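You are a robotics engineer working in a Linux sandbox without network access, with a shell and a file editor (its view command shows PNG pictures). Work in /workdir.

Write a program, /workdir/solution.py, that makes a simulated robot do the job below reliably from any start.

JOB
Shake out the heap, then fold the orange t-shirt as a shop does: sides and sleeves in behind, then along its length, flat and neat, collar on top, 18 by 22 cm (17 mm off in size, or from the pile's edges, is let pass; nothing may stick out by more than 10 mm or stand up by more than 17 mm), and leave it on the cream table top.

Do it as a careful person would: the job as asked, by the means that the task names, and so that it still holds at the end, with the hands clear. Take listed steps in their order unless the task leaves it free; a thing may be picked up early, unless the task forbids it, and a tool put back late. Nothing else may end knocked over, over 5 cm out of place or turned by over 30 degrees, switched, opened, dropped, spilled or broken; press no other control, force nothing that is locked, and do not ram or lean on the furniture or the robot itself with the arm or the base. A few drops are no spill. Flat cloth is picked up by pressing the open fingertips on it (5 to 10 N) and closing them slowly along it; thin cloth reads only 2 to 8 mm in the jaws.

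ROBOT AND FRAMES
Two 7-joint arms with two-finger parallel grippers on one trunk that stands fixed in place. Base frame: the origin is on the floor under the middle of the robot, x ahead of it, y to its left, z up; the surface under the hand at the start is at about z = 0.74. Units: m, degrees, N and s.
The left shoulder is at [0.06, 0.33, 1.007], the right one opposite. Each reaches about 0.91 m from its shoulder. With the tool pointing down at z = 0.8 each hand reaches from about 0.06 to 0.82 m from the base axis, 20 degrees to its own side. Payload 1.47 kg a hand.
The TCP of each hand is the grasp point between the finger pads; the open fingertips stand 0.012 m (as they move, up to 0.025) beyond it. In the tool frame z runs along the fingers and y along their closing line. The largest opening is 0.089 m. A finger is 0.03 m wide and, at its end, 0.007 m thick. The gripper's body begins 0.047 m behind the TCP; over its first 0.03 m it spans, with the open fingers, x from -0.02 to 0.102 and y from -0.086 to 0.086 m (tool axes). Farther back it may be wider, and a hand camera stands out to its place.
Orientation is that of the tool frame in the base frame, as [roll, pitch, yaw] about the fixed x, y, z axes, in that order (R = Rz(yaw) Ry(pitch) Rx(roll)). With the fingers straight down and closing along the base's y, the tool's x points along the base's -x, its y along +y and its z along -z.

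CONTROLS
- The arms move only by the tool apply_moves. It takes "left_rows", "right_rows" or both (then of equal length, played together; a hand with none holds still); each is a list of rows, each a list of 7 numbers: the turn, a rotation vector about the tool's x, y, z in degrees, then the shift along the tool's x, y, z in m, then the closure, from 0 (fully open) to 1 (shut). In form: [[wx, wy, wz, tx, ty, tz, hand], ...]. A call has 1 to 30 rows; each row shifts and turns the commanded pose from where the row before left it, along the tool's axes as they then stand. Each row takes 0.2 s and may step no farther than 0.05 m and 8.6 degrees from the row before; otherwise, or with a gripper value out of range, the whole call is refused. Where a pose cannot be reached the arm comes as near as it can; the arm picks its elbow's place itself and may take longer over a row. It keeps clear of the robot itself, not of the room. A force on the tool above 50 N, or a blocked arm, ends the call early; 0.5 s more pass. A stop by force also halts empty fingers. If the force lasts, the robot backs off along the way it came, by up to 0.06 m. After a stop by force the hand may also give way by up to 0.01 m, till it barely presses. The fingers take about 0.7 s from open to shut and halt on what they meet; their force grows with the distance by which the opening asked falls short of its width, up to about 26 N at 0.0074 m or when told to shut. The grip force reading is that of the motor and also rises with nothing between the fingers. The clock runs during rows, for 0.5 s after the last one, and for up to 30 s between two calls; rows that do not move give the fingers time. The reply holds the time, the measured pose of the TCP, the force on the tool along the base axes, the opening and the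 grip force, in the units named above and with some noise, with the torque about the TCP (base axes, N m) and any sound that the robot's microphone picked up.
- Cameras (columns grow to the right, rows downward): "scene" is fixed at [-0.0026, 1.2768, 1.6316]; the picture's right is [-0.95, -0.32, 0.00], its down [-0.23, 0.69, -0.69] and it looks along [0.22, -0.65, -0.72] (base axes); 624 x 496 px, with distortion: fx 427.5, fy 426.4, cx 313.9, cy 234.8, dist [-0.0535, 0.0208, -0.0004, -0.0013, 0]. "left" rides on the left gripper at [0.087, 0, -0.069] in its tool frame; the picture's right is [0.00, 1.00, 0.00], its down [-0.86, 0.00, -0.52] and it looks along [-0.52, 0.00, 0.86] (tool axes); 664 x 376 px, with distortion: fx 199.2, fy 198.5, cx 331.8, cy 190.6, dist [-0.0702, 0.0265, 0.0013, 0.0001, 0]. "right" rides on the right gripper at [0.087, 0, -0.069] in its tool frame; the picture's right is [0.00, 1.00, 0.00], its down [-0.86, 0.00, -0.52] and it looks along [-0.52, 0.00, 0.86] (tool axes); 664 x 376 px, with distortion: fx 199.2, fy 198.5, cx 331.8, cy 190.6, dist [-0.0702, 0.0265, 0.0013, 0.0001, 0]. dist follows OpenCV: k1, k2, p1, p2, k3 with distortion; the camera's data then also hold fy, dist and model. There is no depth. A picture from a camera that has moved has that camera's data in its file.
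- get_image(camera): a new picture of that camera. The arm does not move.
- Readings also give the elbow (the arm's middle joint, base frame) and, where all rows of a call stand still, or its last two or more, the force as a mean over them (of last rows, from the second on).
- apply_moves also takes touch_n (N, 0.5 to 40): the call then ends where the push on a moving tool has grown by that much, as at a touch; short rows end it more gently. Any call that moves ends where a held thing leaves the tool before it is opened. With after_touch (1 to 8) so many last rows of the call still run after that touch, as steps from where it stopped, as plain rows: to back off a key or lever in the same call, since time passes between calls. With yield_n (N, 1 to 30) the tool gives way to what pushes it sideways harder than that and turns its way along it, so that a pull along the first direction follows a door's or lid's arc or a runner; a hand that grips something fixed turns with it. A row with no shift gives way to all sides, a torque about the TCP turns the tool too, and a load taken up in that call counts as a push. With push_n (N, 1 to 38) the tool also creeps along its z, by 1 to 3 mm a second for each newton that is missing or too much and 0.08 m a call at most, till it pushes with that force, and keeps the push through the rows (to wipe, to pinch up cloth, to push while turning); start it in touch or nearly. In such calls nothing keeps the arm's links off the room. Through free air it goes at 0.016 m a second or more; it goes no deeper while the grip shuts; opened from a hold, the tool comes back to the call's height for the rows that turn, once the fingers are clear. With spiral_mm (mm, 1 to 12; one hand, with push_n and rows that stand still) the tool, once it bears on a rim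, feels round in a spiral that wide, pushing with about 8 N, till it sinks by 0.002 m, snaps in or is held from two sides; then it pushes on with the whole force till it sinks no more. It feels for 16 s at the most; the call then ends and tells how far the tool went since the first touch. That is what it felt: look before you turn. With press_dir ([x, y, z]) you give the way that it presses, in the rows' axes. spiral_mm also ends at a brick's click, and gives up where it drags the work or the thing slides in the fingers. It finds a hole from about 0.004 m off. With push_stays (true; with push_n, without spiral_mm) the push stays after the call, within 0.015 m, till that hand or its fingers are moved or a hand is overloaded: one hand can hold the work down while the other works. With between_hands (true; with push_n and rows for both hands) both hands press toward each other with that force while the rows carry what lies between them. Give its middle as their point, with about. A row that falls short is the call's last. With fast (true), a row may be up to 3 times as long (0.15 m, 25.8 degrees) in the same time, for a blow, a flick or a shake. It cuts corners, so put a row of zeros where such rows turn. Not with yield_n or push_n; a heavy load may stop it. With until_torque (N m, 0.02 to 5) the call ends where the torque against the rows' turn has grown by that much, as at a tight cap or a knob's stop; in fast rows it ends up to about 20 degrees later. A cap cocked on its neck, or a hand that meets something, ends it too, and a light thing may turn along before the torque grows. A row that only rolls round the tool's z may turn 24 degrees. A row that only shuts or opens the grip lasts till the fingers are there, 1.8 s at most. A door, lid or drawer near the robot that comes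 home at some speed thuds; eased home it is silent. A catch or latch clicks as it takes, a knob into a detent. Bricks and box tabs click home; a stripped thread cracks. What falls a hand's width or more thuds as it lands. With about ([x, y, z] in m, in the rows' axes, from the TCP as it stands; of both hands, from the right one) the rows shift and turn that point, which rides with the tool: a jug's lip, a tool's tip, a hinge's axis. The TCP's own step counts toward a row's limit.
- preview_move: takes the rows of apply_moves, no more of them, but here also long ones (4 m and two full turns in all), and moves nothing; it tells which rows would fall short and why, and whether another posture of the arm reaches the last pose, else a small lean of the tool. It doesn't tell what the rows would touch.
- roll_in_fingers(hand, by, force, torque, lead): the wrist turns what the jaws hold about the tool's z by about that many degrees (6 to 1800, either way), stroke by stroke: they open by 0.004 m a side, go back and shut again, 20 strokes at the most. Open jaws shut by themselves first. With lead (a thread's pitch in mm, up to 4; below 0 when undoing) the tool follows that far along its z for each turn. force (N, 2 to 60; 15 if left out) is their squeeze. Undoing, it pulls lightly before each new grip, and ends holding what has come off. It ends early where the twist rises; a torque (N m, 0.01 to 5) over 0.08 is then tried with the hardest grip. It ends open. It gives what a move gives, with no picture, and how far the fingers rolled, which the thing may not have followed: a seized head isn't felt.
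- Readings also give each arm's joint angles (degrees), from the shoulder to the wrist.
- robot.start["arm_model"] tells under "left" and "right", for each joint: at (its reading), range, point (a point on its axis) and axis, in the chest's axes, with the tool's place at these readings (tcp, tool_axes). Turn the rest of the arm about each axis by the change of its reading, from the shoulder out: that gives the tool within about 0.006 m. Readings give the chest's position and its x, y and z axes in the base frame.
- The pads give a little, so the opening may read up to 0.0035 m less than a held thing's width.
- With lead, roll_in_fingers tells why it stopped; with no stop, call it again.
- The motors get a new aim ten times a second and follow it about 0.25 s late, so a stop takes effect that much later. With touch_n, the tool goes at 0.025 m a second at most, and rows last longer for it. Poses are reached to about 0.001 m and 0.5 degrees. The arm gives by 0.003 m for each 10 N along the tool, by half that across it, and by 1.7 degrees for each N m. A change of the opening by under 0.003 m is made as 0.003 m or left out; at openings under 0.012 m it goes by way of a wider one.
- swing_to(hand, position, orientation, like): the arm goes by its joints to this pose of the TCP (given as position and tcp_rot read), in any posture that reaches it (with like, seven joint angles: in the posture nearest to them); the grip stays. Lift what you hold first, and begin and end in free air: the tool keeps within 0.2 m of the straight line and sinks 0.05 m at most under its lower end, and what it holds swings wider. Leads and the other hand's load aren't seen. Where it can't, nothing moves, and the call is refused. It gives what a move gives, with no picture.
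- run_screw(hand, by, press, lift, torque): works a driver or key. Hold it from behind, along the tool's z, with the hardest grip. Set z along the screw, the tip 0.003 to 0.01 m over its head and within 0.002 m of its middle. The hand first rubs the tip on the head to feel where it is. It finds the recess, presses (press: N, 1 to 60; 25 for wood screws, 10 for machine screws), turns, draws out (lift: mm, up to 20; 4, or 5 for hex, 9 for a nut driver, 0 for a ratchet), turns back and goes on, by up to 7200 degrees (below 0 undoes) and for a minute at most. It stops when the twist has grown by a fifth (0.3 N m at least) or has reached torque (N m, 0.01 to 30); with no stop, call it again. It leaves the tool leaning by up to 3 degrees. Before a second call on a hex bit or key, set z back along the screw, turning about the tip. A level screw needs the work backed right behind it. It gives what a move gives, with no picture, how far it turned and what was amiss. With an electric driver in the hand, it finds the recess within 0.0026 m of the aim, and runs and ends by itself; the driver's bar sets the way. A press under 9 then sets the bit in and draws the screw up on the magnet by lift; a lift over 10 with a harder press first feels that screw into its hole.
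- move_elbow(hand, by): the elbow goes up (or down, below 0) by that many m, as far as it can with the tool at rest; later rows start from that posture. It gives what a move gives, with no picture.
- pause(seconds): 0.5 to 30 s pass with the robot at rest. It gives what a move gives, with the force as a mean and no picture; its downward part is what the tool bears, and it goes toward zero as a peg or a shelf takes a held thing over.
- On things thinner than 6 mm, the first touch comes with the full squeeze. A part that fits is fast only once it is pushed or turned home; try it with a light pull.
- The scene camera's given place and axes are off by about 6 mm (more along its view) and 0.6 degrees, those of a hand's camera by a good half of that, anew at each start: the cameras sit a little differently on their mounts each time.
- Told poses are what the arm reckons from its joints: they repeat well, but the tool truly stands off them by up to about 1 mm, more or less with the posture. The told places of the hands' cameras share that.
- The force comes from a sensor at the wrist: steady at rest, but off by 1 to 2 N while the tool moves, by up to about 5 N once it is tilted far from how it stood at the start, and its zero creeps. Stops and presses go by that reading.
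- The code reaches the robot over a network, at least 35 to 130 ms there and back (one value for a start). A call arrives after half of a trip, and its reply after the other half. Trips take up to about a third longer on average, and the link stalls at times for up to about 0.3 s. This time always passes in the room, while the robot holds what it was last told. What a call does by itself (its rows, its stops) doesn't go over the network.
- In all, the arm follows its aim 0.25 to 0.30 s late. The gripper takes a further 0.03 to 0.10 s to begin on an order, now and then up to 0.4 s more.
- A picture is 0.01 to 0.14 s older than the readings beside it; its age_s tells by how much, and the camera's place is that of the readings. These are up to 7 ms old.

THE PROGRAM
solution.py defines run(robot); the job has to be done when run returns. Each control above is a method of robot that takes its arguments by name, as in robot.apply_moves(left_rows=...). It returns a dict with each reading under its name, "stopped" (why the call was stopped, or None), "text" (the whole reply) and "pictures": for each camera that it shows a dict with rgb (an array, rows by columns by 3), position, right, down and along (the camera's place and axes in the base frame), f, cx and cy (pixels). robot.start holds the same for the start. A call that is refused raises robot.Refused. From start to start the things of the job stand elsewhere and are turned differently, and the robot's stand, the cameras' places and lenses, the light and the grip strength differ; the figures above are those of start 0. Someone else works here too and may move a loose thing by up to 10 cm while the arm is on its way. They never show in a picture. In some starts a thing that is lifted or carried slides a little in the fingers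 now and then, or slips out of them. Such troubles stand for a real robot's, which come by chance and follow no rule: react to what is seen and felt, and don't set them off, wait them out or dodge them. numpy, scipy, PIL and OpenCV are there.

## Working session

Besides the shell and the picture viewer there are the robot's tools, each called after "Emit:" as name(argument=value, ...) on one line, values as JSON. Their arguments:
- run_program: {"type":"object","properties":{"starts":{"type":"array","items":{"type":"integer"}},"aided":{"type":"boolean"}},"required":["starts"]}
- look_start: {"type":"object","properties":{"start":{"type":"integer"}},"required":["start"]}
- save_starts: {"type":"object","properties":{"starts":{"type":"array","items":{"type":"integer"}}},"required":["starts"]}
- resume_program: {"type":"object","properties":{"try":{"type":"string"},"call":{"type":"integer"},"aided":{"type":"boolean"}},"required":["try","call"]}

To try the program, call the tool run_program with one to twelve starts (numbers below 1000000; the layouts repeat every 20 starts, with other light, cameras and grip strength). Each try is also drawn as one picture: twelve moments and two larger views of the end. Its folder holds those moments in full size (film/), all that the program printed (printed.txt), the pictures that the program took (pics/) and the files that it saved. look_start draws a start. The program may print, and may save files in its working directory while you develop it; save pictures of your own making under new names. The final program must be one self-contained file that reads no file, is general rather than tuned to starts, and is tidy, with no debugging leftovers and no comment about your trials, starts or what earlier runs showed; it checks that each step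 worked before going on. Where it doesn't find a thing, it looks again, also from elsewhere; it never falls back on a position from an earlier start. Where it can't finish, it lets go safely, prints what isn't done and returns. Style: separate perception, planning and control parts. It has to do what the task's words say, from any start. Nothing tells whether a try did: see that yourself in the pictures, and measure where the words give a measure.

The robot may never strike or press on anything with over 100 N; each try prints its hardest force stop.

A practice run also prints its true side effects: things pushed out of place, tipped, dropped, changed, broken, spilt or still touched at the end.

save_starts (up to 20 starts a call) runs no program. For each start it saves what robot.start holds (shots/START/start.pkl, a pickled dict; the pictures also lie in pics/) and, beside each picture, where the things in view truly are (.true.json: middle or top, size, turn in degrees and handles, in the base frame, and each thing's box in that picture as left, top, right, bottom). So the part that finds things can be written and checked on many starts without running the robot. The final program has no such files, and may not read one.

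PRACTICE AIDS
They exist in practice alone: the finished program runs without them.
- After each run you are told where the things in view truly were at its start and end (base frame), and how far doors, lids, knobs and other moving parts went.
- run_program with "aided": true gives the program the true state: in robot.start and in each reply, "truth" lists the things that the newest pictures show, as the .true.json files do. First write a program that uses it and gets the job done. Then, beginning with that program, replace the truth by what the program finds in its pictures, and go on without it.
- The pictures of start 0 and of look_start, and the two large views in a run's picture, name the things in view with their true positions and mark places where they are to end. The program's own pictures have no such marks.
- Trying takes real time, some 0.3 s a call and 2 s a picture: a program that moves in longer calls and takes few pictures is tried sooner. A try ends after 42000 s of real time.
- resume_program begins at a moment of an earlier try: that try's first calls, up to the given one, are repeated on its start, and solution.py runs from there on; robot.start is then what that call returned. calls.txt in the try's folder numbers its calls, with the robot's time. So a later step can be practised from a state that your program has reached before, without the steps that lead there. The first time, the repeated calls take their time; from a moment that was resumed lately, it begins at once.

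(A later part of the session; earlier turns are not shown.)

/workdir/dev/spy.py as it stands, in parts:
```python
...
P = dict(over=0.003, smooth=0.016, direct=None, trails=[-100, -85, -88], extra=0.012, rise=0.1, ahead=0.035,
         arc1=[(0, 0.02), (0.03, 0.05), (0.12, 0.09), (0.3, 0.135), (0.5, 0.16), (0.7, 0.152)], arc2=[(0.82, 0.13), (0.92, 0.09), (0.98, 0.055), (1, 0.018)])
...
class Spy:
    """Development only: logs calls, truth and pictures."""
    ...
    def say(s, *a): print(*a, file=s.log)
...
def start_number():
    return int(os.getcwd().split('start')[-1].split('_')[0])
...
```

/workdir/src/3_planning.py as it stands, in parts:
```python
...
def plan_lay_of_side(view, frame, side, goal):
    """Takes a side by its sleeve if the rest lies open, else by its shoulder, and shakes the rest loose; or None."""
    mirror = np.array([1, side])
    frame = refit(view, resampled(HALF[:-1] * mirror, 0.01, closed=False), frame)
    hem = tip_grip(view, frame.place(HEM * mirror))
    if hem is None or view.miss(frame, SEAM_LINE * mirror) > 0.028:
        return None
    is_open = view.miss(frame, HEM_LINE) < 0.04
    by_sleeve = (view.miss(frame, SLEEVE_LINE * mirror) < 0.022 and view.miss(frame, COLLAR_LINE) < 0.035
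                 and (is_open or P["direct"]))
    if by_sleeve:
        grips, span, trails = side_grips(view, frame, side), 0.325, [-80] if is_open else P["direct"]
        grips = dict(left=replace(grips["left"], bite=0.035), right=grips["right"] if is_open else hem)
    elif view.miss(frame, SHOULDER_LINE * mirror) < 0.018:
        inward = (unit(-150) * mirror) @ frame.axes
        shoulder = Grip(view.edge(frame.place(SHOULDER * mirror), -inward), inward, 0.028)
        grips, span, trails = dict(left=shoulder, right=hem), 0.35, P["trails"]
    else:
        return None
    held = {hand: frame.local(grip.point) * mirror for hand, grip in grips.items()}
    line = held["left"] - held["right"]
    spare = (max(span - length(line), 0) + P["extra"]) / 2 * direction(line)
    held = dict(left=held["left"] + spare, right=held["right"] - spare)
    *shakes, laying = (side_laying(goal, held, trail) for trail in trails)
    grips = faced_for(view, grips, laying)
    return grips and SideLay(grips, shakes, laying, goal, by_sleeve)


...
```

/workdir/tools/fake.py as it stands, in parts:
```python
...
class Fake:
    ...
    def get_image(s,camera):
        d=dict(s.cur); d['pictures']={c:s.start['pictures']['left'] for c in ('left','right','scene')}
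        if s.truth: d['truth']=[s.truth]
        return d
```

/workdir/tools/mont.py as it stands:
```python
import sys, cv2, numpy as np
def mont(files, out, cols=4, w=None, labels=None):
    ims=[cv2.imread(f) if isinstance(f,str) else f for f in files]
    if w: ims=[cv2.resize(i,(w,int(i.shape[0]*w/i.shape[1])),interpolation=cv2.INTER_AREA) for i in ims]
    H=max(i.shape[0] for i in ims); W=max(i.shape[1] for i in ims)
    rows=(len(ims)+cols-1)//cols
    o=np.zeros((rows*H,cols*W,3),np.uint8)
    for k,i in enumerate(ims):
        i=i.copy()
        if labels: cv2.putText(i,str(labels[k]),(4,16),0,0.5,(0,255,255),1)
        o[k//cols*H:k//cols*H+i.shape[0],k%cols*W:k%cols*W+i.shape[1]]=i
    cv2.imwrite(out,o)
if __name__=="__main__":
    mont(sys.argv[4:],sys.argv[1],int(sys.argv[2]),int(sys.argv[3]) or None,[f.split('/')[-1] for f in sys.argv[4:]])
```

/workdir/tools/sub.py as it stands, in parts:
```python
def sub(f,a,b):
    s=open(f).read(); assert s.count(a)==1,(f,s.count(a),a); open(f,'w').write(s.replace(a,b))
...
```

```bash
cd /workdir && cat src/5_*.py dev/spy.py dev/main.py tools/build.sh
```

```text
# ---------------------------------------------------------------------------------------------
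# The job
# ---------------------------------------------------------------------------------------------

TIME_ALLOWED, TIME_TO_REDO = 900, 240
LOOKOUTS = [(0.44, 0.28), (0.50, 0.65), (0.50, 0.0)]


class Job:
    """Looks at the shirt, takes the step that its state calls for, and looks again."""

    def __init__(self, arms):
        self.arms = arms
        overview = View([arms.picture("scene")])
        self.centre = overview.centre if overview.found else LOOKOUTS[0]
        self.angle, self.folds = None, ()
        self.shakes = self.lays = self.flat_lays = self.misses = self.setbacks = 0

    def expect(self, frame, *folds):
        """Notes the frame in which a step should leave the shirt, and how many folds it may have then."""
        self.centre = frame.place([SHAPES[folds[0]][:, 0].max() / 2, 0]) if frame else LOOKOUTS[0]
        self.angle, self.folds = frame and frame.angle, folds

    def find(self):
        folds = max(self.folds, default=0)
        view = View(survey(self.arms, self.centre, (0.5, 0.48, 0.43, 0.32)[folds]), (0.003, 0.004, 0.005, 0.01)[folds])
        for lookout in LOOKOUTS:
            if view.whole:
                break
            view = View(survey(self.arms, view.centre if view.found else lookout, 0.54))
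        if not view.found:
            raise Mishap("the shirt is not in sight")
        self.centre = view.centre
        return view

    def fold_on(self, view):
        """Makes the next fold if the shirt lies ready for it, and returns whether it did."""
        slack = min(1 + 0.15 * max(self.flat_lays - 1, 0) + 0.2 * self.setbacks, 1.7)
        for folds in (count for count in self.folds if count < 3 and not view.shows_print):
            frame = fit_shape(view, SHAPES[folds], self.angle)[0]
            NOTE("fold?", folds, frame, slack, lies_as(view, frame, folds, slack), MISSES(view, frame, folds))
            if not lies_as(view, frame, folds, slack):
                continue
            if folds < 2 and can_fold_sides(view, frame, (1, -1)[folds:]):
                self.expect(frame, folds + 1, folds)
                fold_side(self.arms, view, *plan_side_fold(view, frame, (1, -1)[folds]))
                return True
            if folds == 2:
                self.folds = (2,)
                if can_fold_length(frame):
                    self.expect(fold_length(self.arms, view, frame), 3)
                else:
                    slide(self.arms, frame, LENGTH_FOLD_PLACE, at=0.06)
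                    self.expect(LENGTH_FOLD_PLACE, 2)
                return True
        return False

    def lay_out(self, view):
        """Brings the shirt a step nearer to lying flat on its face."""
        self.setbacks += max(self.folds, default=0) > 0
        frames = [fit_shape(view, PATTERN, angle)[0] for angle in dict.fromkeys([self.angle, None]) if view.area > 0.055]
        for frame in frames if self.lays < 7 and self.misses < 3 else ():
            side_lay, diagonal = plan_side_lay(view, frame), plan_diagonal(view, frame)
            if side_lay:
                NOTE("side lay", side_lay.by_sleeve, frame, side_lay.goal)
                self.expect(side_lay.goal, 0)
                lay_by_side(self.arms, view, side_lay)
                self.flat_lays += side_lay.by_sleeve
                self.shakes = 0
            elif diagonal:
                NOTE("diagonal", frame)
                self.expect(None)
                pinch(self.arms, diagonal, view)
                spread(self.arms)
            else:
                continue
            self.lays += 1
            return
        NOTE("shake out", frames, view.area, self.misses)
        self.angle, self.folds = None, ()
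        shake_out(self.arms, view, plan_first_grip(view, frames[-1] if frames else None, self.misses + self.shakes))
        self.expect(None)
        self.shakes, self.lays = self.shakes + 1, 0

    def work(self):
        """Works until the shirt is folded or the time is up. Returns what is still amiss, if anything."""
        amiss, doubted = "the shirt has not been found", False
        while self.arms.elapsed < TIME_ALLOWED and self.misses < 10:
            try:
                view = self.find()
                view.confirmed, doubted = doubted, False
                amiss = flaw_of_pile(view) if self.folds == (3,) else "the shirt is not folded"
                NOTE("state", self.folds, round(view.area, 4), view.shows_print, amiss)
                if not amiss or (self.folds == (3,) and self.arms.elapsed > TIME_ALLOWED - TIME_TO_REDO):
                    break
                if not self.fold_on(view):
                    self.lay_out(view)
                self.misses = 0
            except Moved:
                NOTE("moved")
                doubted = True
            except Mishap as mishap:
                print(f"Trying again: {mishap}.")
                NOTE("mishap", mishap)
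                self.misses += 1
                let_go(self.arms)
        return amiss


def run(robot):
    arms = Arms(robot)
    try:
        amiss = Job(arms).work()
        for hand in HANDS:
            park(arms, hand)
    except Mishap as mishap:
        amiss = f"the arms could not be cleared, as {mishap}"
    print(f"Not done: {amiss}." if amiss else "The shirt is folded and lies on the table.")


import os, sys, time, pickle, json
P = dict(over=0.003, smooth=0.016, direct=None, trails=[-100, -85, -88], extra=0.012, rise=0.1, ahead=0.035,
         arc1=[(0, 0.02), (0.03, 0.05), (0.12, 0.09), (0.3, 0.135), (0.5, 0.16), (0.7, 0.152)], arc2=[(0.82, 0.13), (0.92, 0.09), (0.98, 0.055), (1, 0.018)])
def MISSES(view, frame, folds):
    lines = dict(hem=HEM_LINE*[1, 0.8], collar=COLLAR_LINE)
    for side, is_open in ((1, folds < 1), (-1, folds < 2)):
        for k, l in (dict(seam=SEAM_LINE, slv=SLEEVE_LINE, sh=SHOULDER_LINE) if is_open else dict(fold=np.array([(0.02, 0.09), (0.39, 0.09)]))).items():
            lines[k+'+-'[side < 0]] = l*[1, side]
    return ' '.join(f'{k}{1000*view.miss(frame, l):.0f}' for k, l in lines.items())+f' exc{1000*view.excess(frame, SHAPES[folds]):.0f} wr{1000*wrinkling(view, frame):.0f}'
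LOG = None; COUNT = {}
def NOTE(*a):
    if LOG: print('##', *a, file=LOG)
    COUNT[a[0]] = COUNT.get(a[0], 0)+1
    if COUNT.get('mishap', 0) > 5 or COUNT.get('shake out', 0) > 4 or (a[0] == 'state' and a[1] == (3,) and a[-1]): raise TimeoutError
class Spy:
    """Development only: logs calls, truth and pictures."""
    def __init__(s, robot, limit=1e9, scene=False):
        global LOG
        s.robot, s.start, s.Refused, s.t0, s.limit, s.scene = robot, robot.start, robot.Refused, time.time(), limit, scene
        LOG = s.log = open('log.txt', 'w', buffering=1); s.clock = robot.start['clock']; s.n = 0; s.truth = None; s.last = robot.start
        s.keep(robot.start)
    def keep(s, r):
        for t in r.get('truth') or []:
            if 'shirt' in t['name']: s.truth = t
    def say(s, *a): print(*a, file=s.log)
    def __getattr__(s, name):
        def call(**kw):
            if time.time()-s.t0 > s.limit: raise TimeoutError
            t = time.time(); r = getattr(s.robot, name)(**kw); s.n += 1; s.keep(r)
            if name == 'get_image':
                p = dict(r['pictures'][kw['camera']])
                if kw['camera'] in HANDS: p['opening'] = s.last[kw['camera']+'_width']
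                pickle.dump((p, s.truth if r.get('truth') else None), open(f"p{s.n:03d}_{kw['camera']}.pkl", 'wb'))
                s.say(f"{s.n} pic {kw['camera']}", *([s.truth['own_corners'], s.truth['neck'], s.truth['top_z'], s.truth['lies_open']] if r.get('truth') and s.truth else []))
            elif 'clock' in r:
                hs = [h for h in HANDS if h+'_rows' in kw or kw.get('hand') == h]
                s.say(f"{s.n} {name[:5]} {len(kw.get(hs[0]+'_rows', [])) if hs else ''}r {time.time()-t:.0f}/{r['clock']-s.clock:.1f} t{r['clock']}",
                      *[f"{h[0]}{np.round(r[h+'_position'],3).tolist()} F{r[h+'_force'][2]} w{r[h+'_width']*1000:.1f} q{np.round(r[h+'_joint angles']).astype(int).tolist()} e{np.round(r[h+'_elbow'],2).tolist()}".replace(', ', ',') for h in hs], (r['stopped'] or '')[:90],
                      *[l[:300] for l in r['text'].split('\n') if not l.startswith(('left_', 'right_', 'left joints', 'right joints', 'clock', 'chest', 'truth', 'pictures', 'stopped'))])
                s.clock = r['clock']; s.last = r
                if s.scene and any(r[h+'_width'] < 0.015 and r[h+'_position'][2] > 0.9 for h in hs): s.get_image(camera='scene')
            return r
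        return call
def start_number():
    return int(os.getcwd().split('start')[-1].split('_')[0])
def run_number():
    return int(os.getcwd().split('/')[-1][:3])


job_run = run
def run(robot):
    spy = Spy(robot, LIMIT)
    try: job_run(spy)
    except TimeoutError: spy.say('timeout')
    else: spy.get_image(camera='scene')
LIMIT = 165*60
#!/bin/bash
cd /workdir; cat "$@" > solution.py; echo "BUILT = $(date +%s)" >> solution.py; python3 -m py_compile solution.py && echo built
```

```bash
cd /workdir && python3 - <<'E'
import re
p='src/3_planning.py'; s=open(p).read()
s=s.replace('''and (is_open or P["direct"]))''','''and (is_open or bool(P["direct"])))''')
open(p,'w').write(s)
E
cat tmp/t3.py; cat tools/dry2.py tools/fake.py; cat tools/sub.py; time python3 tmp/t3.py 25
```

```text
"""Offline: what the planner would do at each survey of a run."""
exec(open('/workdir/tools/lab.py').read()); exec(open('/workdir/dev/spy.py').read())
import re,time
if os.environ.get('DIRECT'): P['direct']=[-95,-70,-80]
for d in runs(int(sys.argv[1])):
    no=d.split('start')[-1]
    if len(sys.argv)>2 and no not in sys.argv[2:]: continue
    lines=open(d+'/log.txt').read().split('\n'); last=[]; out=[]; angle=None
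    for i,l in enumerate(lines):
        m=re.match(r'(\d+) pic left',l)
        if m: last.append(int(m[1]))
        if l.startswith('## side'): angle=75
        if l.startswith(('## shake','## diag')): angle=None
        if l.startswith('## state') and not re.match(r'## state \([123]',l):
            L=[load(d+f'/p{k:03d}_left.pkl') for k in last[-2:]]; v=View([x[0] for x in L]); r='shake'
            frames=[fit_shape(v,PATTERN,a)[0] for a in dict.fromkeys([angle,None]) if v.area>0.055]
            if angle and frames and not v.shows_print and lies_as(v,frames[0],0,1): r='FOLD' if can_fold_sides(v,frames[0],(1,-1)) else 'FOLDx'
            for f in frames if r!='FOLD' else ():
                p=plan_side_lay(v,f)
                if p: r=r.replace('shake','')+('slv' if p.by_sleeve else 'sho')+('n' if p.grips['left'].point[0]<0.42 else 'f')+'%.0f'%(1000*min(tub_clearance(v,g) for g in p.grips.values()))+(str(np.round(p.goal.origin,2))+str(p.goal.angle) if length(p.goal.origin-SIDE_FOLD_PLACE.origin)>0.001 or p.goal.angle!=75 else ''); break
                if plan_diagonal(v,f): r='diag'; break
            out.append(f'{last[-1]}:{r}')
    print(no,' '.join(out),flush=True)
"""Dry run of the whole job with canned pictures."""
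import sys, os, pickle, glob, numpy as np
sys.path[:0]=['/workdir','/workdir/tools']
from fake import Fake
D='/workdir/tmp/001_start2'; os.makedirs(D,exist_ok=True); os.chdir(D)
import solution as S
def L(r,*n,s=2): return [dict(pickle.load(open(glob.glob(f'/workdir/runs/{r:03d}_start{s}/p{k:03d}_*.pkl')[0],'rb'))[0],opening=0.089) for k in n]
P6=sorted(glob.glob('/workdir/runs/006_start2/p*_left.pkl')); n=[int(os.path.basename(f)[1:4]) for f in P6]
tr=[int(os.path.basename(f)[1:4]) for f in sorted(glob.glob('/workdir/runs/006_start2/p*_right.pkl'))]
seq=[L(6,*n[:2]),L(6,44),L(6,29),L(10,14,16),L(14,13,15),L(16,14,16),L(18,15,17),L(18,25,27),L(23,15,17)]
sv,lk=S.survey,S.look
def survey(a,c,h): sv(a,c,h); return seq.pop(0)
def look(a,hand,*r): p=lk(a,hand,*r); return L(6,tr[0])[0] if hand=='right' else p
S.survey,S.look=survey,look; S.View.agrees_with=lambda *a,**k:True; S.View.whole=True
S.run(Fake(2,ik=len(sys.argv)>1)); print(open('log.txt').read())
"""Dry run without physics: checks row limits and reach."""
import sys, pickle, json, numpy as np, os
sys.path.insert(0,'/workdir/tools'); import kin
from scipy.spatial.transform import Rotation as Rot
class Fake:
    class Refused(Exception): pass
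    def __init__(s,no,truth=None,ik=True):
        s.start=pickle.load(open(f'/workdir/shots/{no}/start.pkl','rb')); s.ik=ik
        s.start['truth']=json.load(open(f'/workdir/shots/{no}/pics/000_scene.true.json'))['things']
        s.cur=dict(s.start); s.q={h:np.array(s.start[h+'_joint angles']) for h in ('left','right')}; s.truth=truth
    def apply_moves(s,fast=False,**kw):
        s.cur=dict(s.cur); k=3 if fast else 1
        for h in ('left','right'):
            rows=kw.get(h+'_rows')
            if not rows: continue
            assert 1<=len(rows)<=30; n=len(rows)
            p=np.array(s.cur[h+'_position']); r=Rot.from_euler('xyz',s.cur[h+'_tcp_rot'],degrees=True)
            for i,row in enumerate(rows):
                assert np.linalg.norm(row[:3])<=8.6*k and np.linalg.norm(row[3:6])<=0.05*k and 0<=row[6]<=1,row
                p=p+r.apply(row[3:6]); r=r*Rot.from_rotvec(row[:3],degrees=True)
                if s.ik and (i%2==0 or i==n-1):
                    s.q[h],e,a=kin.ik(h,p,r.as_matrix(),s.q[h])
                    if e>0.002 or a>1: print('   !! reach',h,i,p.round(3),round(e,3),round(a,1),s.q[h].round())
            s.cur[h+'_position']=[round(float(v),4) for v in p]; s.cur[h+'_tcp_rot']=list(r.as_euler('xyz',degrees=True)); s.cur[h+'_width']=round(max(0.004,0.089*(1-row[6])),4)
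            s.cur[h+'_joint angles']=list(s.q[h].round(1))
        s.cur['clock']=round(s.cur['clock']+0.2*n+0.6,1); s.cur['pictures']={}; s.cur['text']=''
        return s.cur
    def pause(s,seconds): return s.cur
    def get_image(s,camera):
        d=dict(s.cur); d['pictures']={c:s.start['pictures']['left'] for c in ('left','right','scene')}
        if s.truth: d['truth']=[s.truth]
        return d
def sub(f,a,b):
    s=open(f).read(); assert s.count(a)==1,(f,s.count(a),a); open(f,'w').write(s.replace(a,b))
P1,P2,P3,P4,P5=['/workdir/src/'+f for f in ('1_geometry.py','2_perception.py','3_planning.py','4_control.py','5_job.py')]
0 6:shake 29:diag 49:shof139 63:slvf45 76:FOLD 89:FOLDxslvn264 159:shake 186:shof140 200:shake 214:slvf74 227:slvn282 240:FOLD 293:shake
1 6:shake 29:diag 49:shof195 63:shon423 77:slvf112 90:slvn407 103:slvn410
2 6:shake 33:shof81 47:slvf91 55:slvf91 70:slvn291 97:shof84 111:slvf50 126:slvf31 141:slvf17 168:shof84 182:shon327 190:shon328 204:slvf15
3 6:shake 29:diag 49:shof123 63:shon357 86:shake 113:shake 136:shake
4 6:shake 29:shake 49:shof76[0.38 0.11]75.0 63:shake 76:shake 90:shon280[0.38 0.1 ]75.0 103:FOLDxslvn255[0.37 0.12]75.0
5 6:shake 33:shof61[0.4  0.12]83.0 47:shake 62:slvn178[0.38 0.14]79.0 77:slvn187[0.38 0.14]79.0 86:slvn187[0.39 0.14]81.0 95:slvn184[0.39 0.14]79.0 122:shake
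7 6:shake 29:diag 49:shof65 63:slvf39 86:shof66 100:shof51 114:slvf49 129:shof65 143:shof72 157:shake 174:shake 182:shake 199:shake 216:shake
8 6:shake 33:shof102 47:slvf37 61:slvf61 76:slvn277 89:slvn292 102:slvn287
9 6:shake 29:shof60 43:shon285 57:slvf55 72:slvf46 85:slvn314 98:slvn314
10 6:shake 33:shof148 47:shof110 61:shof24 75:shon335 82:shon332 109:shake 132:diag 148:shof151 162:shof326
12 6:shake 33:shof89 47:shake 55:shake 63:shake 80:shake 103:diag 123:shake 137:shof80 164:shake
17 6:shake 33:shof107 47:slvf60 62:slvn224 77:FOLD 100:shof93 114:slvf30 129:slvf6 140:slvf7 167:shof104 181:shake 189:shake
real	2m56.402s
user	2m27.141s
sys	0m28.440s
```

```bash
cd /workdir && cat tools/kin.py tools/lab.py tools/sum.py; cat dev/exp10.py | head -40; tail -30 runs/027*/log.txt 2>/dev/null | cut -c1-260 | head -60
```

```text
import numpy as np, pickle
from scipy.spatial.transform import Rotation as Rot
from scipy.optimize import least_squares
S=pickle.load(open('/workdir/shots/0/start.pkl','rb'))
def fk(h,q):
    m=S['arm_model'][h]; R=np.eye(3); t=np.zeros(3); pts=[]
    for a,p,ax,qq in zip(m['at'],m['point'],m['axis'],q):
        p=np.array(p); ax=np.array(ax)/np.linalg.norm(ax)
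        pts.append(R@p+t+[0,0,1.007])
        r=Rot.from_rotvec(ax*np.radians(qq-a)).as_matrix()
        t=R@(p-r@p)+t; R=R@r
    return R@np.array(m['tcp'])+t+[0,0,1.007], R@np.array(m['tool_axes']).T, pts
def ik(h,p,R,q0=None):
    m=S['arm_model'][h]; rg=np.array(m['range']); q0=np.array(m['at'] if q0 is None else q0,float)
    def f(q):
        a,b,_=fk(h,q); return np.r_[(a-p)*100,Rot.from_matrix(b.T@R).as_rotvec()*30,(q-q0)*1e-4]
    r=least_squares(f,np.clip(q0,rg[:,0]+1e-3,rg[:,1]-1e-3),bounds=(rg[:,0],rg[:,1]),max_nfev=60)
    return r.x,np.linalg.norm(r.fun[:3])/100,np.degrees(np.linalg.norm(r.fun[3:6])/30)
if __name__=='__main__':
    for h in ('left','right'):
        P,R,pts=fk(h,S['arm_model'][h]['at']); print(h,P,[round(np.linalg.norm(pts[i]-pts[j]),4) for i,j in ((0,3),(3,4))], R.T@(P-pts[4]))
    sh=np.array([0.06,-0.33])
    for z in (0.76,0.9,1.05,1.2,1.3):
        for tilt in (-20,0,15,30,45,60,90):
            ok=[]
            q=None
            for r in list(np.arange(0.5,0.1,-0.02))+[None]+list(np.arange(0.5,0.95,0.01)):
                if r is None: q=None; continue
                R=(Rot.from_euler('z',40,degrees=True)*Rot.from_euler('y',-tilt,degrees=True)*Rot.from_euler('z',-90,degrees=True)*Rot.from_euler('xyz',[180,0,180],degrees=True)).as_matrix()
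                q,e,a=ik('right',np.r_[sh+r*np.array([np.cos(.698),np.sin(.698)]),z],R,q)
                if e<1e-3 and a<0.5: ok.append(r)
            print(z,tilt,(round(min(ok),2),round(max(ok),2)) if ok else None)
import sys,glob,pickle,json,os; sys.path[:0]=['/workdir','/workdir/tools']
import numpy as np, cv2
for f in sorted(glob.glob('/workdir/src/[123]_*.py')): exec(open(f).read())
from mont import mont
def load(f,opening=0.089):
    p,t=pickle.load(open(f,'rb'))
    if 'scene' not in f: p.setdefault('opening',opening)
    return p,t
def runs(n): return sorted(glob.glob(f'/workdir/runs/{n:03d}_start*'),key=lambda d:int(d.split('start')[-1]))
def pics(d,cam=''): return sorted(glob.glob(d+f'/p[0-9]*_{cam}*.pkl'))
BOX=(0.14,0.82,-0.15,0.72)
def px(xy,box=BOX,s=1.0): return ((np.asarray(xy)-[box[0],box[2]])/CELL*s)[...,::-1].round().astype(np.int32)
def draw(view,box=BOX,s=1.0,t=None,shapes=(),grips=(),foreign=False,height=0.003):
    acc=np.zeros((*CELLS,3)); W=np.zeros(CELLS)
    for p in view.pictures:
        rgb,seen=from_above(p,height); w=np.minimum(ndimage.distance_transform_edt(seen),10)*(1e-3 if W.any() else 1)
        acc+=w[...,None]*rgb[...,::-1]*(170/np.percentile(rgb[seen].max(1),60)); W+=w
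    im=np.clip(acc/np.maximum(W,1e-9)[...,None],0,255).astype(np.uint8)
    if foreign: im[view.to_border<0]=(im[view.to_border<0]*0.5+[60,0,60]).astype(np.uint8)
    a=((np.array([box[0],box[2]])-CORNER)/CELL).round().astype(int); b=((np.array([box[1],box[3]])-CORNER)/CELL).round().astype(int)
    im=cv2.resize(im[a[0]:b[0],a[1]:b[1]],None,fx=s,fy=s,interpolation=cv2.INTER_AREA if s<1 else cv2.INTER_CUBIC).copy()
    if t:
        for k,q in enumerate(t['own_corners']+[t['neck']]):
            cv2.circle(im,tuple(px(q[:2],box,s).tolist()),3,[(255,0,0),(255,0,0),(0,200,0),(0,200,0),(255,0,255)][k],1)
    for sh in shapes: cv2.polylines(im,[px(sh,box,s)],True,(255,255,0),1)
    for g in grips: cv2.line(im,tuple(px(g.edge,box,s).tolist()),tuple(px(g.point,box,s).tolist()),(0,0,0),2)
    return im
import sys,glob,re
for d in sorted(glob.glob(f'/workdir/runs/{int(sys.argv[1]):03d}_start*'),key=lambda d:int(d.split('start')[-1])):
    if len(sys.argv)>2 and d.split('start')[-1] not in sys.argv[2:]: continue
    out=[]; n=t=0; real=0
    for l in open(d+'/log.txt'):
        m=re.match(r'(\d+) apply \d*r (\d+)/\S+ t(\S+)',l)
        if m: n,t=int(m[1]),float(m[3]); real+=int(m[2])
        elif l.startswith('## '):
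            w=l[3:].split()
            if w[0]=='state': continue
            if w[0]=='fold?': out.append(f"F{w[1]}{'+' if ' True ' in l else '-'}@{n}")
            elif w[0]=='side': out.append(('slv' if w[2]=='True' else 'sho')+f'@{n}')
            elif w[0]=='mishap': out.append(f"!{' '.join(w[1:4])}@{n}")
            elif w[0]=='pile': out.append(' '.join(w))
            elif w[0]!='hem': out.append(w[0]+f'@{n}')
    print(d.split('start')[-1],f't{t:.0f} real{real/60:.0f}m:',' '.join(out))


def swing(a, hand, pose):
    s = 1 if hand == 'right' else -1; b = bearing(hand, pose.xy); r = radius(hand, pose.xy)
    like = [s*b, 150*r-50, 0, 210-170*r-100*pose.z, 0, 40+140*pose.z, -s*(pose.facing-b)]
    try: a.reading = a.robot.swing_to(hand=hand, position=pose.position.tolist(), orientation=pose.rotation.as_euler('xyz', degrees=True).tolist(), like=[float(v) for v in like])
    except a.robot.Refused as e: a.robot.say('refused', e); return
    a.aim[hand] = replace(pose, width=a.aim[hand].width); a.robot.say('   like', np.round(like))
def PS(xy, z, f, lean=(0, 0)): return Pose(np.array(xy, float), z, f, np.array(lean, float), OPEN)
def run(robot):
    spy = Spy(robot, 20*60); a = Arms(spy)
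    swing(a, 'right', PS((0.3, -0.25), 0.3, 30))
    swing(a, 'left', PS((0.44, 0.30), 0.39, 90, (0, 10)))
    swing(a, 'left', PS((0.44, 0.30), 0.39, -90, (0, -10)))
    for f, y in ((75, 0.46), (-105, 0.46), (0, 0.54)):
        swing(a, 'left', PS((0.30, y), 0.14, f))
        a.motion().to(left=dict(z=0.006, width=0.05)).attempt()
        a.motion().to(step=0.01, left=dict(xy=(0.16, y))).attempt()
        a.motion().to(left=dict(xy=(0.3, y), z=0.14)).attempt()
    swing(a, 'left', PS((0.66, 0.36), 0.16, 75))
    swing(a, 'right', PS((0.52, 0.08), 0.16, 75))
    a.motion().to(**{h: dict(xy=xy, z=0.46) for h, xy in zip(HANDS, ((0.57, 0.43), (0.54, 0.11)))}).attempt()
    a.motion().to(**{h: dict(xy=xy, z=0.45) for h, xy in zip(HANDS, ((0.72, 0.41), (0.69, 0.09)))}).attempt()
    a.motion().to(**{h: dict(xy=xy, z=0.01, lean=(0, 0)) for h, xy in zip(HANDS, ((0.28, 0.46), (0.28, 0.13)))}).attempt()
    a.motion().all(HANDS, by=(-0.043, 0.01, 0)).attempt()
    a.motion().all(HANDS, by=(0, 0, 0.1)).attempt()
    for h in HANDS: a.reading = spy.move_elbow(hand=h, by=0.2)
    a.motion(True).to(right=PARK['right']).attempt()
    look(a, 'left', (0.44, 0.3), -90, 0.5); a.reading = spy.move_elbow(hand='left', by=0.2)
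    look(a, 'left', (0.44, 0.3), 90, 0.5); a.reading = spy.move_elbow(hand='left', by=0.2)
6 apply 14r 10/4.6 t19.4 l[0.191,0.461,0.77] F0.1 w49.5 q[-4,-60,-72,180,-72,59,71] e[-0.19,0.36,1.17]  left hand out of reach, approached as far as the arm can: row 12 (row 12: the arm would meet the robot's body; short by 0.01 m and 0.0 degrees)
7 apply 4r 5/2.2 t21.6 l[0.299,0.46,0.904] F0.4 w49.5 q[25,-56,-49,157,-41,72,82] e[-0.12,0.46,1.2] 
8 swing 0r 13/5.8 t27.4 l[0.3,0.46,0.904] F0.5 w49.5 q[-26,-37,-2,160,-2,57,-132] e[-0.06,0.27,1.27] 
   like [ -28.   -9.    0.  150.    0.   60. -133.]
9 apply 3r 3/1.2 t28.6 l[0.299,0.46,0.77] F-0.1 w49.5 q[-24,-11,-5,168,-2,23,-132] e[0.05,0.33,1.3] 
10 apply 14r 10/4.7 t33.3 l[0.191,0.46,0.77] F0.0 w49.5 q[-4,-62,-73,180,-74,62,-108] e[-0.2,0.36,1.16]  left hand out of reach, approached as far as the arm can: row 12 (row 12: the arm would meet the robot's body; short by 0.01 m and 0.0 degrees)
11 apply 4r 4/1.5 t34.8 l[0.3,0.459,0.904] F0.0 w49.5 q[28,-57,-50,157,-43,74,-96] e[-0.12,0.47,1.19] 
12 swing 0r 5/2.2 t37.0 l[0.3,0.54,0.904] F0.3 w49.5 q[-40,-25,-1,152,-1,53,-40] e[-0.0,0.28,1.29] 
   like [-41.  -2.   0. 142.   0.  60. -41.]
13 apply 3r 3/1.2 t38.2 l[0.3,0.54,0.771] F0.1 w49.9 q[-38,-3,-3,160,-1,23,-41] e[0.09,0.36,1.3] 
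14 apply 14r 7/3.4 t41.6 l[0.16,0.54,0.77] F0.5 w49.5 q[-54,-20,-15,176,-13,24,-56] e[0.02,0.29,1.3] 
15 apply 5r 4/1.8 t43.4 l[0.3,0.54,0.904] F-0.1 w49.5 q[-40,-25,-1,152,0,54,-41] e[0.0,0.28,1.29] 
16 swing 0r 7/3.1 t46.5 l[0.66,0.36,0.924] F0.4 w49.5 q[-12,28,11,87,-6,65,76] e[0.24,0.36,1.24] 
   like [-3. 40.  0. 92.  0. 62. 72.]
17 swing 0r 5/2.2 t48.7 r[0.519,0.081,0.924] F-0.4 w88.9 q[34,31,11,82,-6,68,-30] e[0.22,-0.21,1.23] 
   like [ 42.  42.   0.  89.   0.  62. -33.]
18 apply 8r 7/3.1 t51.8 l[0.57,0.429,1.224] F0.0 w49.5 q[-16,13,8,58,-2,103,65] e[0.18,0.36,1.28] r[0.534,0.102,1.222] F0.0 w88.9 q[34,22,13,55,-6,80,-30] e[0.18,-0.23,1.26] 
19 apply 4r 5/2.2 t54.0 l[0.708,0.411,1.214] F0.0 w49.5 q[-12,20,8,60,-4,73,70] e[0.21,0.36,1.26] r[0.677,0.08,1.208] F0.2 w88.9 q[25,28,12,59,-3,52,-40] e[0.22,-0.24,1.24] 
20 apply 14r 9/4.2 t58.2 l[0.282,0.456,0.772] F0.5 w49.5 q[-29,-15,-1,172,0,24,46] e[0.04,0.32,1.3] r[0.282,0.127,0.774] F0.0 w88.9 q[47,25,17,120,-12,37,-2] e[0.17,-0.19,1.25] 
21 apply 1r 2/1.0 t59.2 l[0.238,0.466,0.772] F0.0 w49.5 q[-34,-23,-5,178,-4,25,40] e[0.0,0.3,1.3] r[0.236,0.141,0.775] F0.2 w88.9 q[51,24,18,121,-13,36,4] e[0.15,-0.19,1.25] 
22 apply 3r 5/2.0 t61.2 l[0.239,0.466,0.872] F0.4 w49.5 q[-34,-47,-4,171,-3,57,40] e[-0.09,0.23,1.25] r[0.237,0.14,0.874] F0.1 w88.9 q[48,13,22,118,-6,50,-1] e[0.12,-0.23,1.28] 
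23 move_ 0r 2/0.9 t62.1 l[0.239,0.466,0.872] F0.5 w49.5 q[-34,-47,-4,171,-3,57,40] e[-0.09,0.23,1.25]  left hand out of reach, approached as far as the arm can: row 1
24 move_ 0r 2/0.9 t63.0 r[0.237,0.14,0.874] F0.2 w88.9 q[48,13,22,118,-6,50,-1] e[0.12,-0.23,1.28]  right hand out of reach, approached as far as the arm can: row 1
25 apply 4r 3/1.5 t64.5 r[0.3,-0.25,1.063] F0.2 w88.9 q[25,-45,-5,138,-3,87,-8] e[-0.09,-0.41,1.25] 
26 apply 8r 6/2.3 t66.8 l[0.44,0.324,1.154] F0.0 w88.9 q[22,-18,-22,104,3,93,-88] e[0.03,0.36,1.3] 
27 pic left [[0.511, 0.543, 0.741], [0.583, 0.551, 0.741], [0.639, 0.449, 0.741], [0.535, 0.624, 0.741]] [0.674, 0.525, 0.745] 0.851 0.2
28 move_ 0r 2/1.0 t67.8 l[0.44,0.324,1.154] F0.2 w88.9 q[22,-18,-22,104,3,93,-88] e[0.03,0.36,1.3]  left hand out of reach, approached as far as the arm can: row 1
29 apply 9r 5/2.4 t70.2 l[0.44,0.276,1.154] F0.3 w88.9 q[0,-15,11,102,-7,95,101] e[0.03,0.32,1.3] 
30 pic left [[0.511, 0.543, 0.741], [0.583, 0.551, 0.741], [0.639, 0.449, 0.741], [0.535, 0.624, 0.741]] [0.674, 0.525, 0.745] 0.851 0.2
31 move_ 0r 2/1.0 t71.2 l[0.44,0.276,1.154] F0.1 w88.9 q[0,-15,11,102,-7,95,101] e[0.03,0.32,1.3]  left hand out of reach, approached as far as the arm can: row 1
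```

```bash
cd /workdir && python3 - <<'E'
exec(open('tools/sub.py').read())
sub('tools/fake.py','''    def pause(s,seconds)''','''    def swing_to(s,hand,position,orientation,like):
        s.cur=dict(s.cur); s.q[hand],e,a=kin.ik(hand,np.array(position),Rot.from_euler('xyz',orientation,degrees=True).as_matrix(),like)
        s.cur[hand+'_position']=position; s.cur[hand+'_tcp_rot']=orientation; s.cur['text']=''; s.cur['clock']+=2
        s.cur[hand+'_elbow']=[0.06,0.33 if hand=='left' else -0.33,1.3]
        return s.cur
    def pause(s,seconds)''')
sub('tools/sum.py',"elif w[0]!='hem'","elif w[0] not in ('hem','back')")
sub('tools/sum.py',"(\\d+) apply \\d*r","(\\d+) (?:apply|swing) \\d*r")
E
cat > dev/main.py <<'E'


job_run = run
def run(robot):
    k = start_number()
    P.update(VARIANTS.get(k, {}))
    spy = Spy(robot, LIMIT); spy.say('variant', P)
    try: job_run(spy)
    except TimeoutError: spy.say('timeout')
    else: spy.get_image(camera='scene')
LIMIT = 110*60
VARIANTS = {}
E
tools/build.sh src/[1-5]_*.py dev/spy.py dev/main.py && time python3 tools/dry2.py ik 2>&1 | cut -c1-200 | head -190
```

```text
built
Traceback (most recent call last):
  File "/workdir/tools/dry2.py", line 15, in <module>
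    S.run(Fake(2,ik=len(sys.argv)>1)); print(open('log.txt').read())
    ~~~~~^^^^^^^^^^^^^^^^^^^^^^^^^^^^
  File "/workdir/solution.py", line 1192, in run
    try: job_run(spy)
         ~~~~~~~^^^^^
  File "/workdir/solution.py", line 1130, in run
    amiss = Job(arms).work()
  File "/workdir/solution.py", line 1107, in work
    view = self.find()
  File "/workdir/solution.py", line 1043, in find
    view = View(survey(self.arms, self.centre, (0.5, 0.48, 0.43, 0.32)[folds]), (0.003, 0.004, 0.005, 0.01)[folds])
                ~~~~~~^^^^^^^^^^^^^^^^^^^^^^^^^^^^^^^^^^^^^^^^^^^^^^^^^^^^^^^^
  File "/workdir/tools/dry2.py", line 12, in survey
    def survey(a,c,h): sv(a,c,h); return seq.pop(0)
                                         ~~~~~~~^^^
IndexError: pop from empty list
real	1m42.318s
user	1m34.929s
sys	0m4.143s
```

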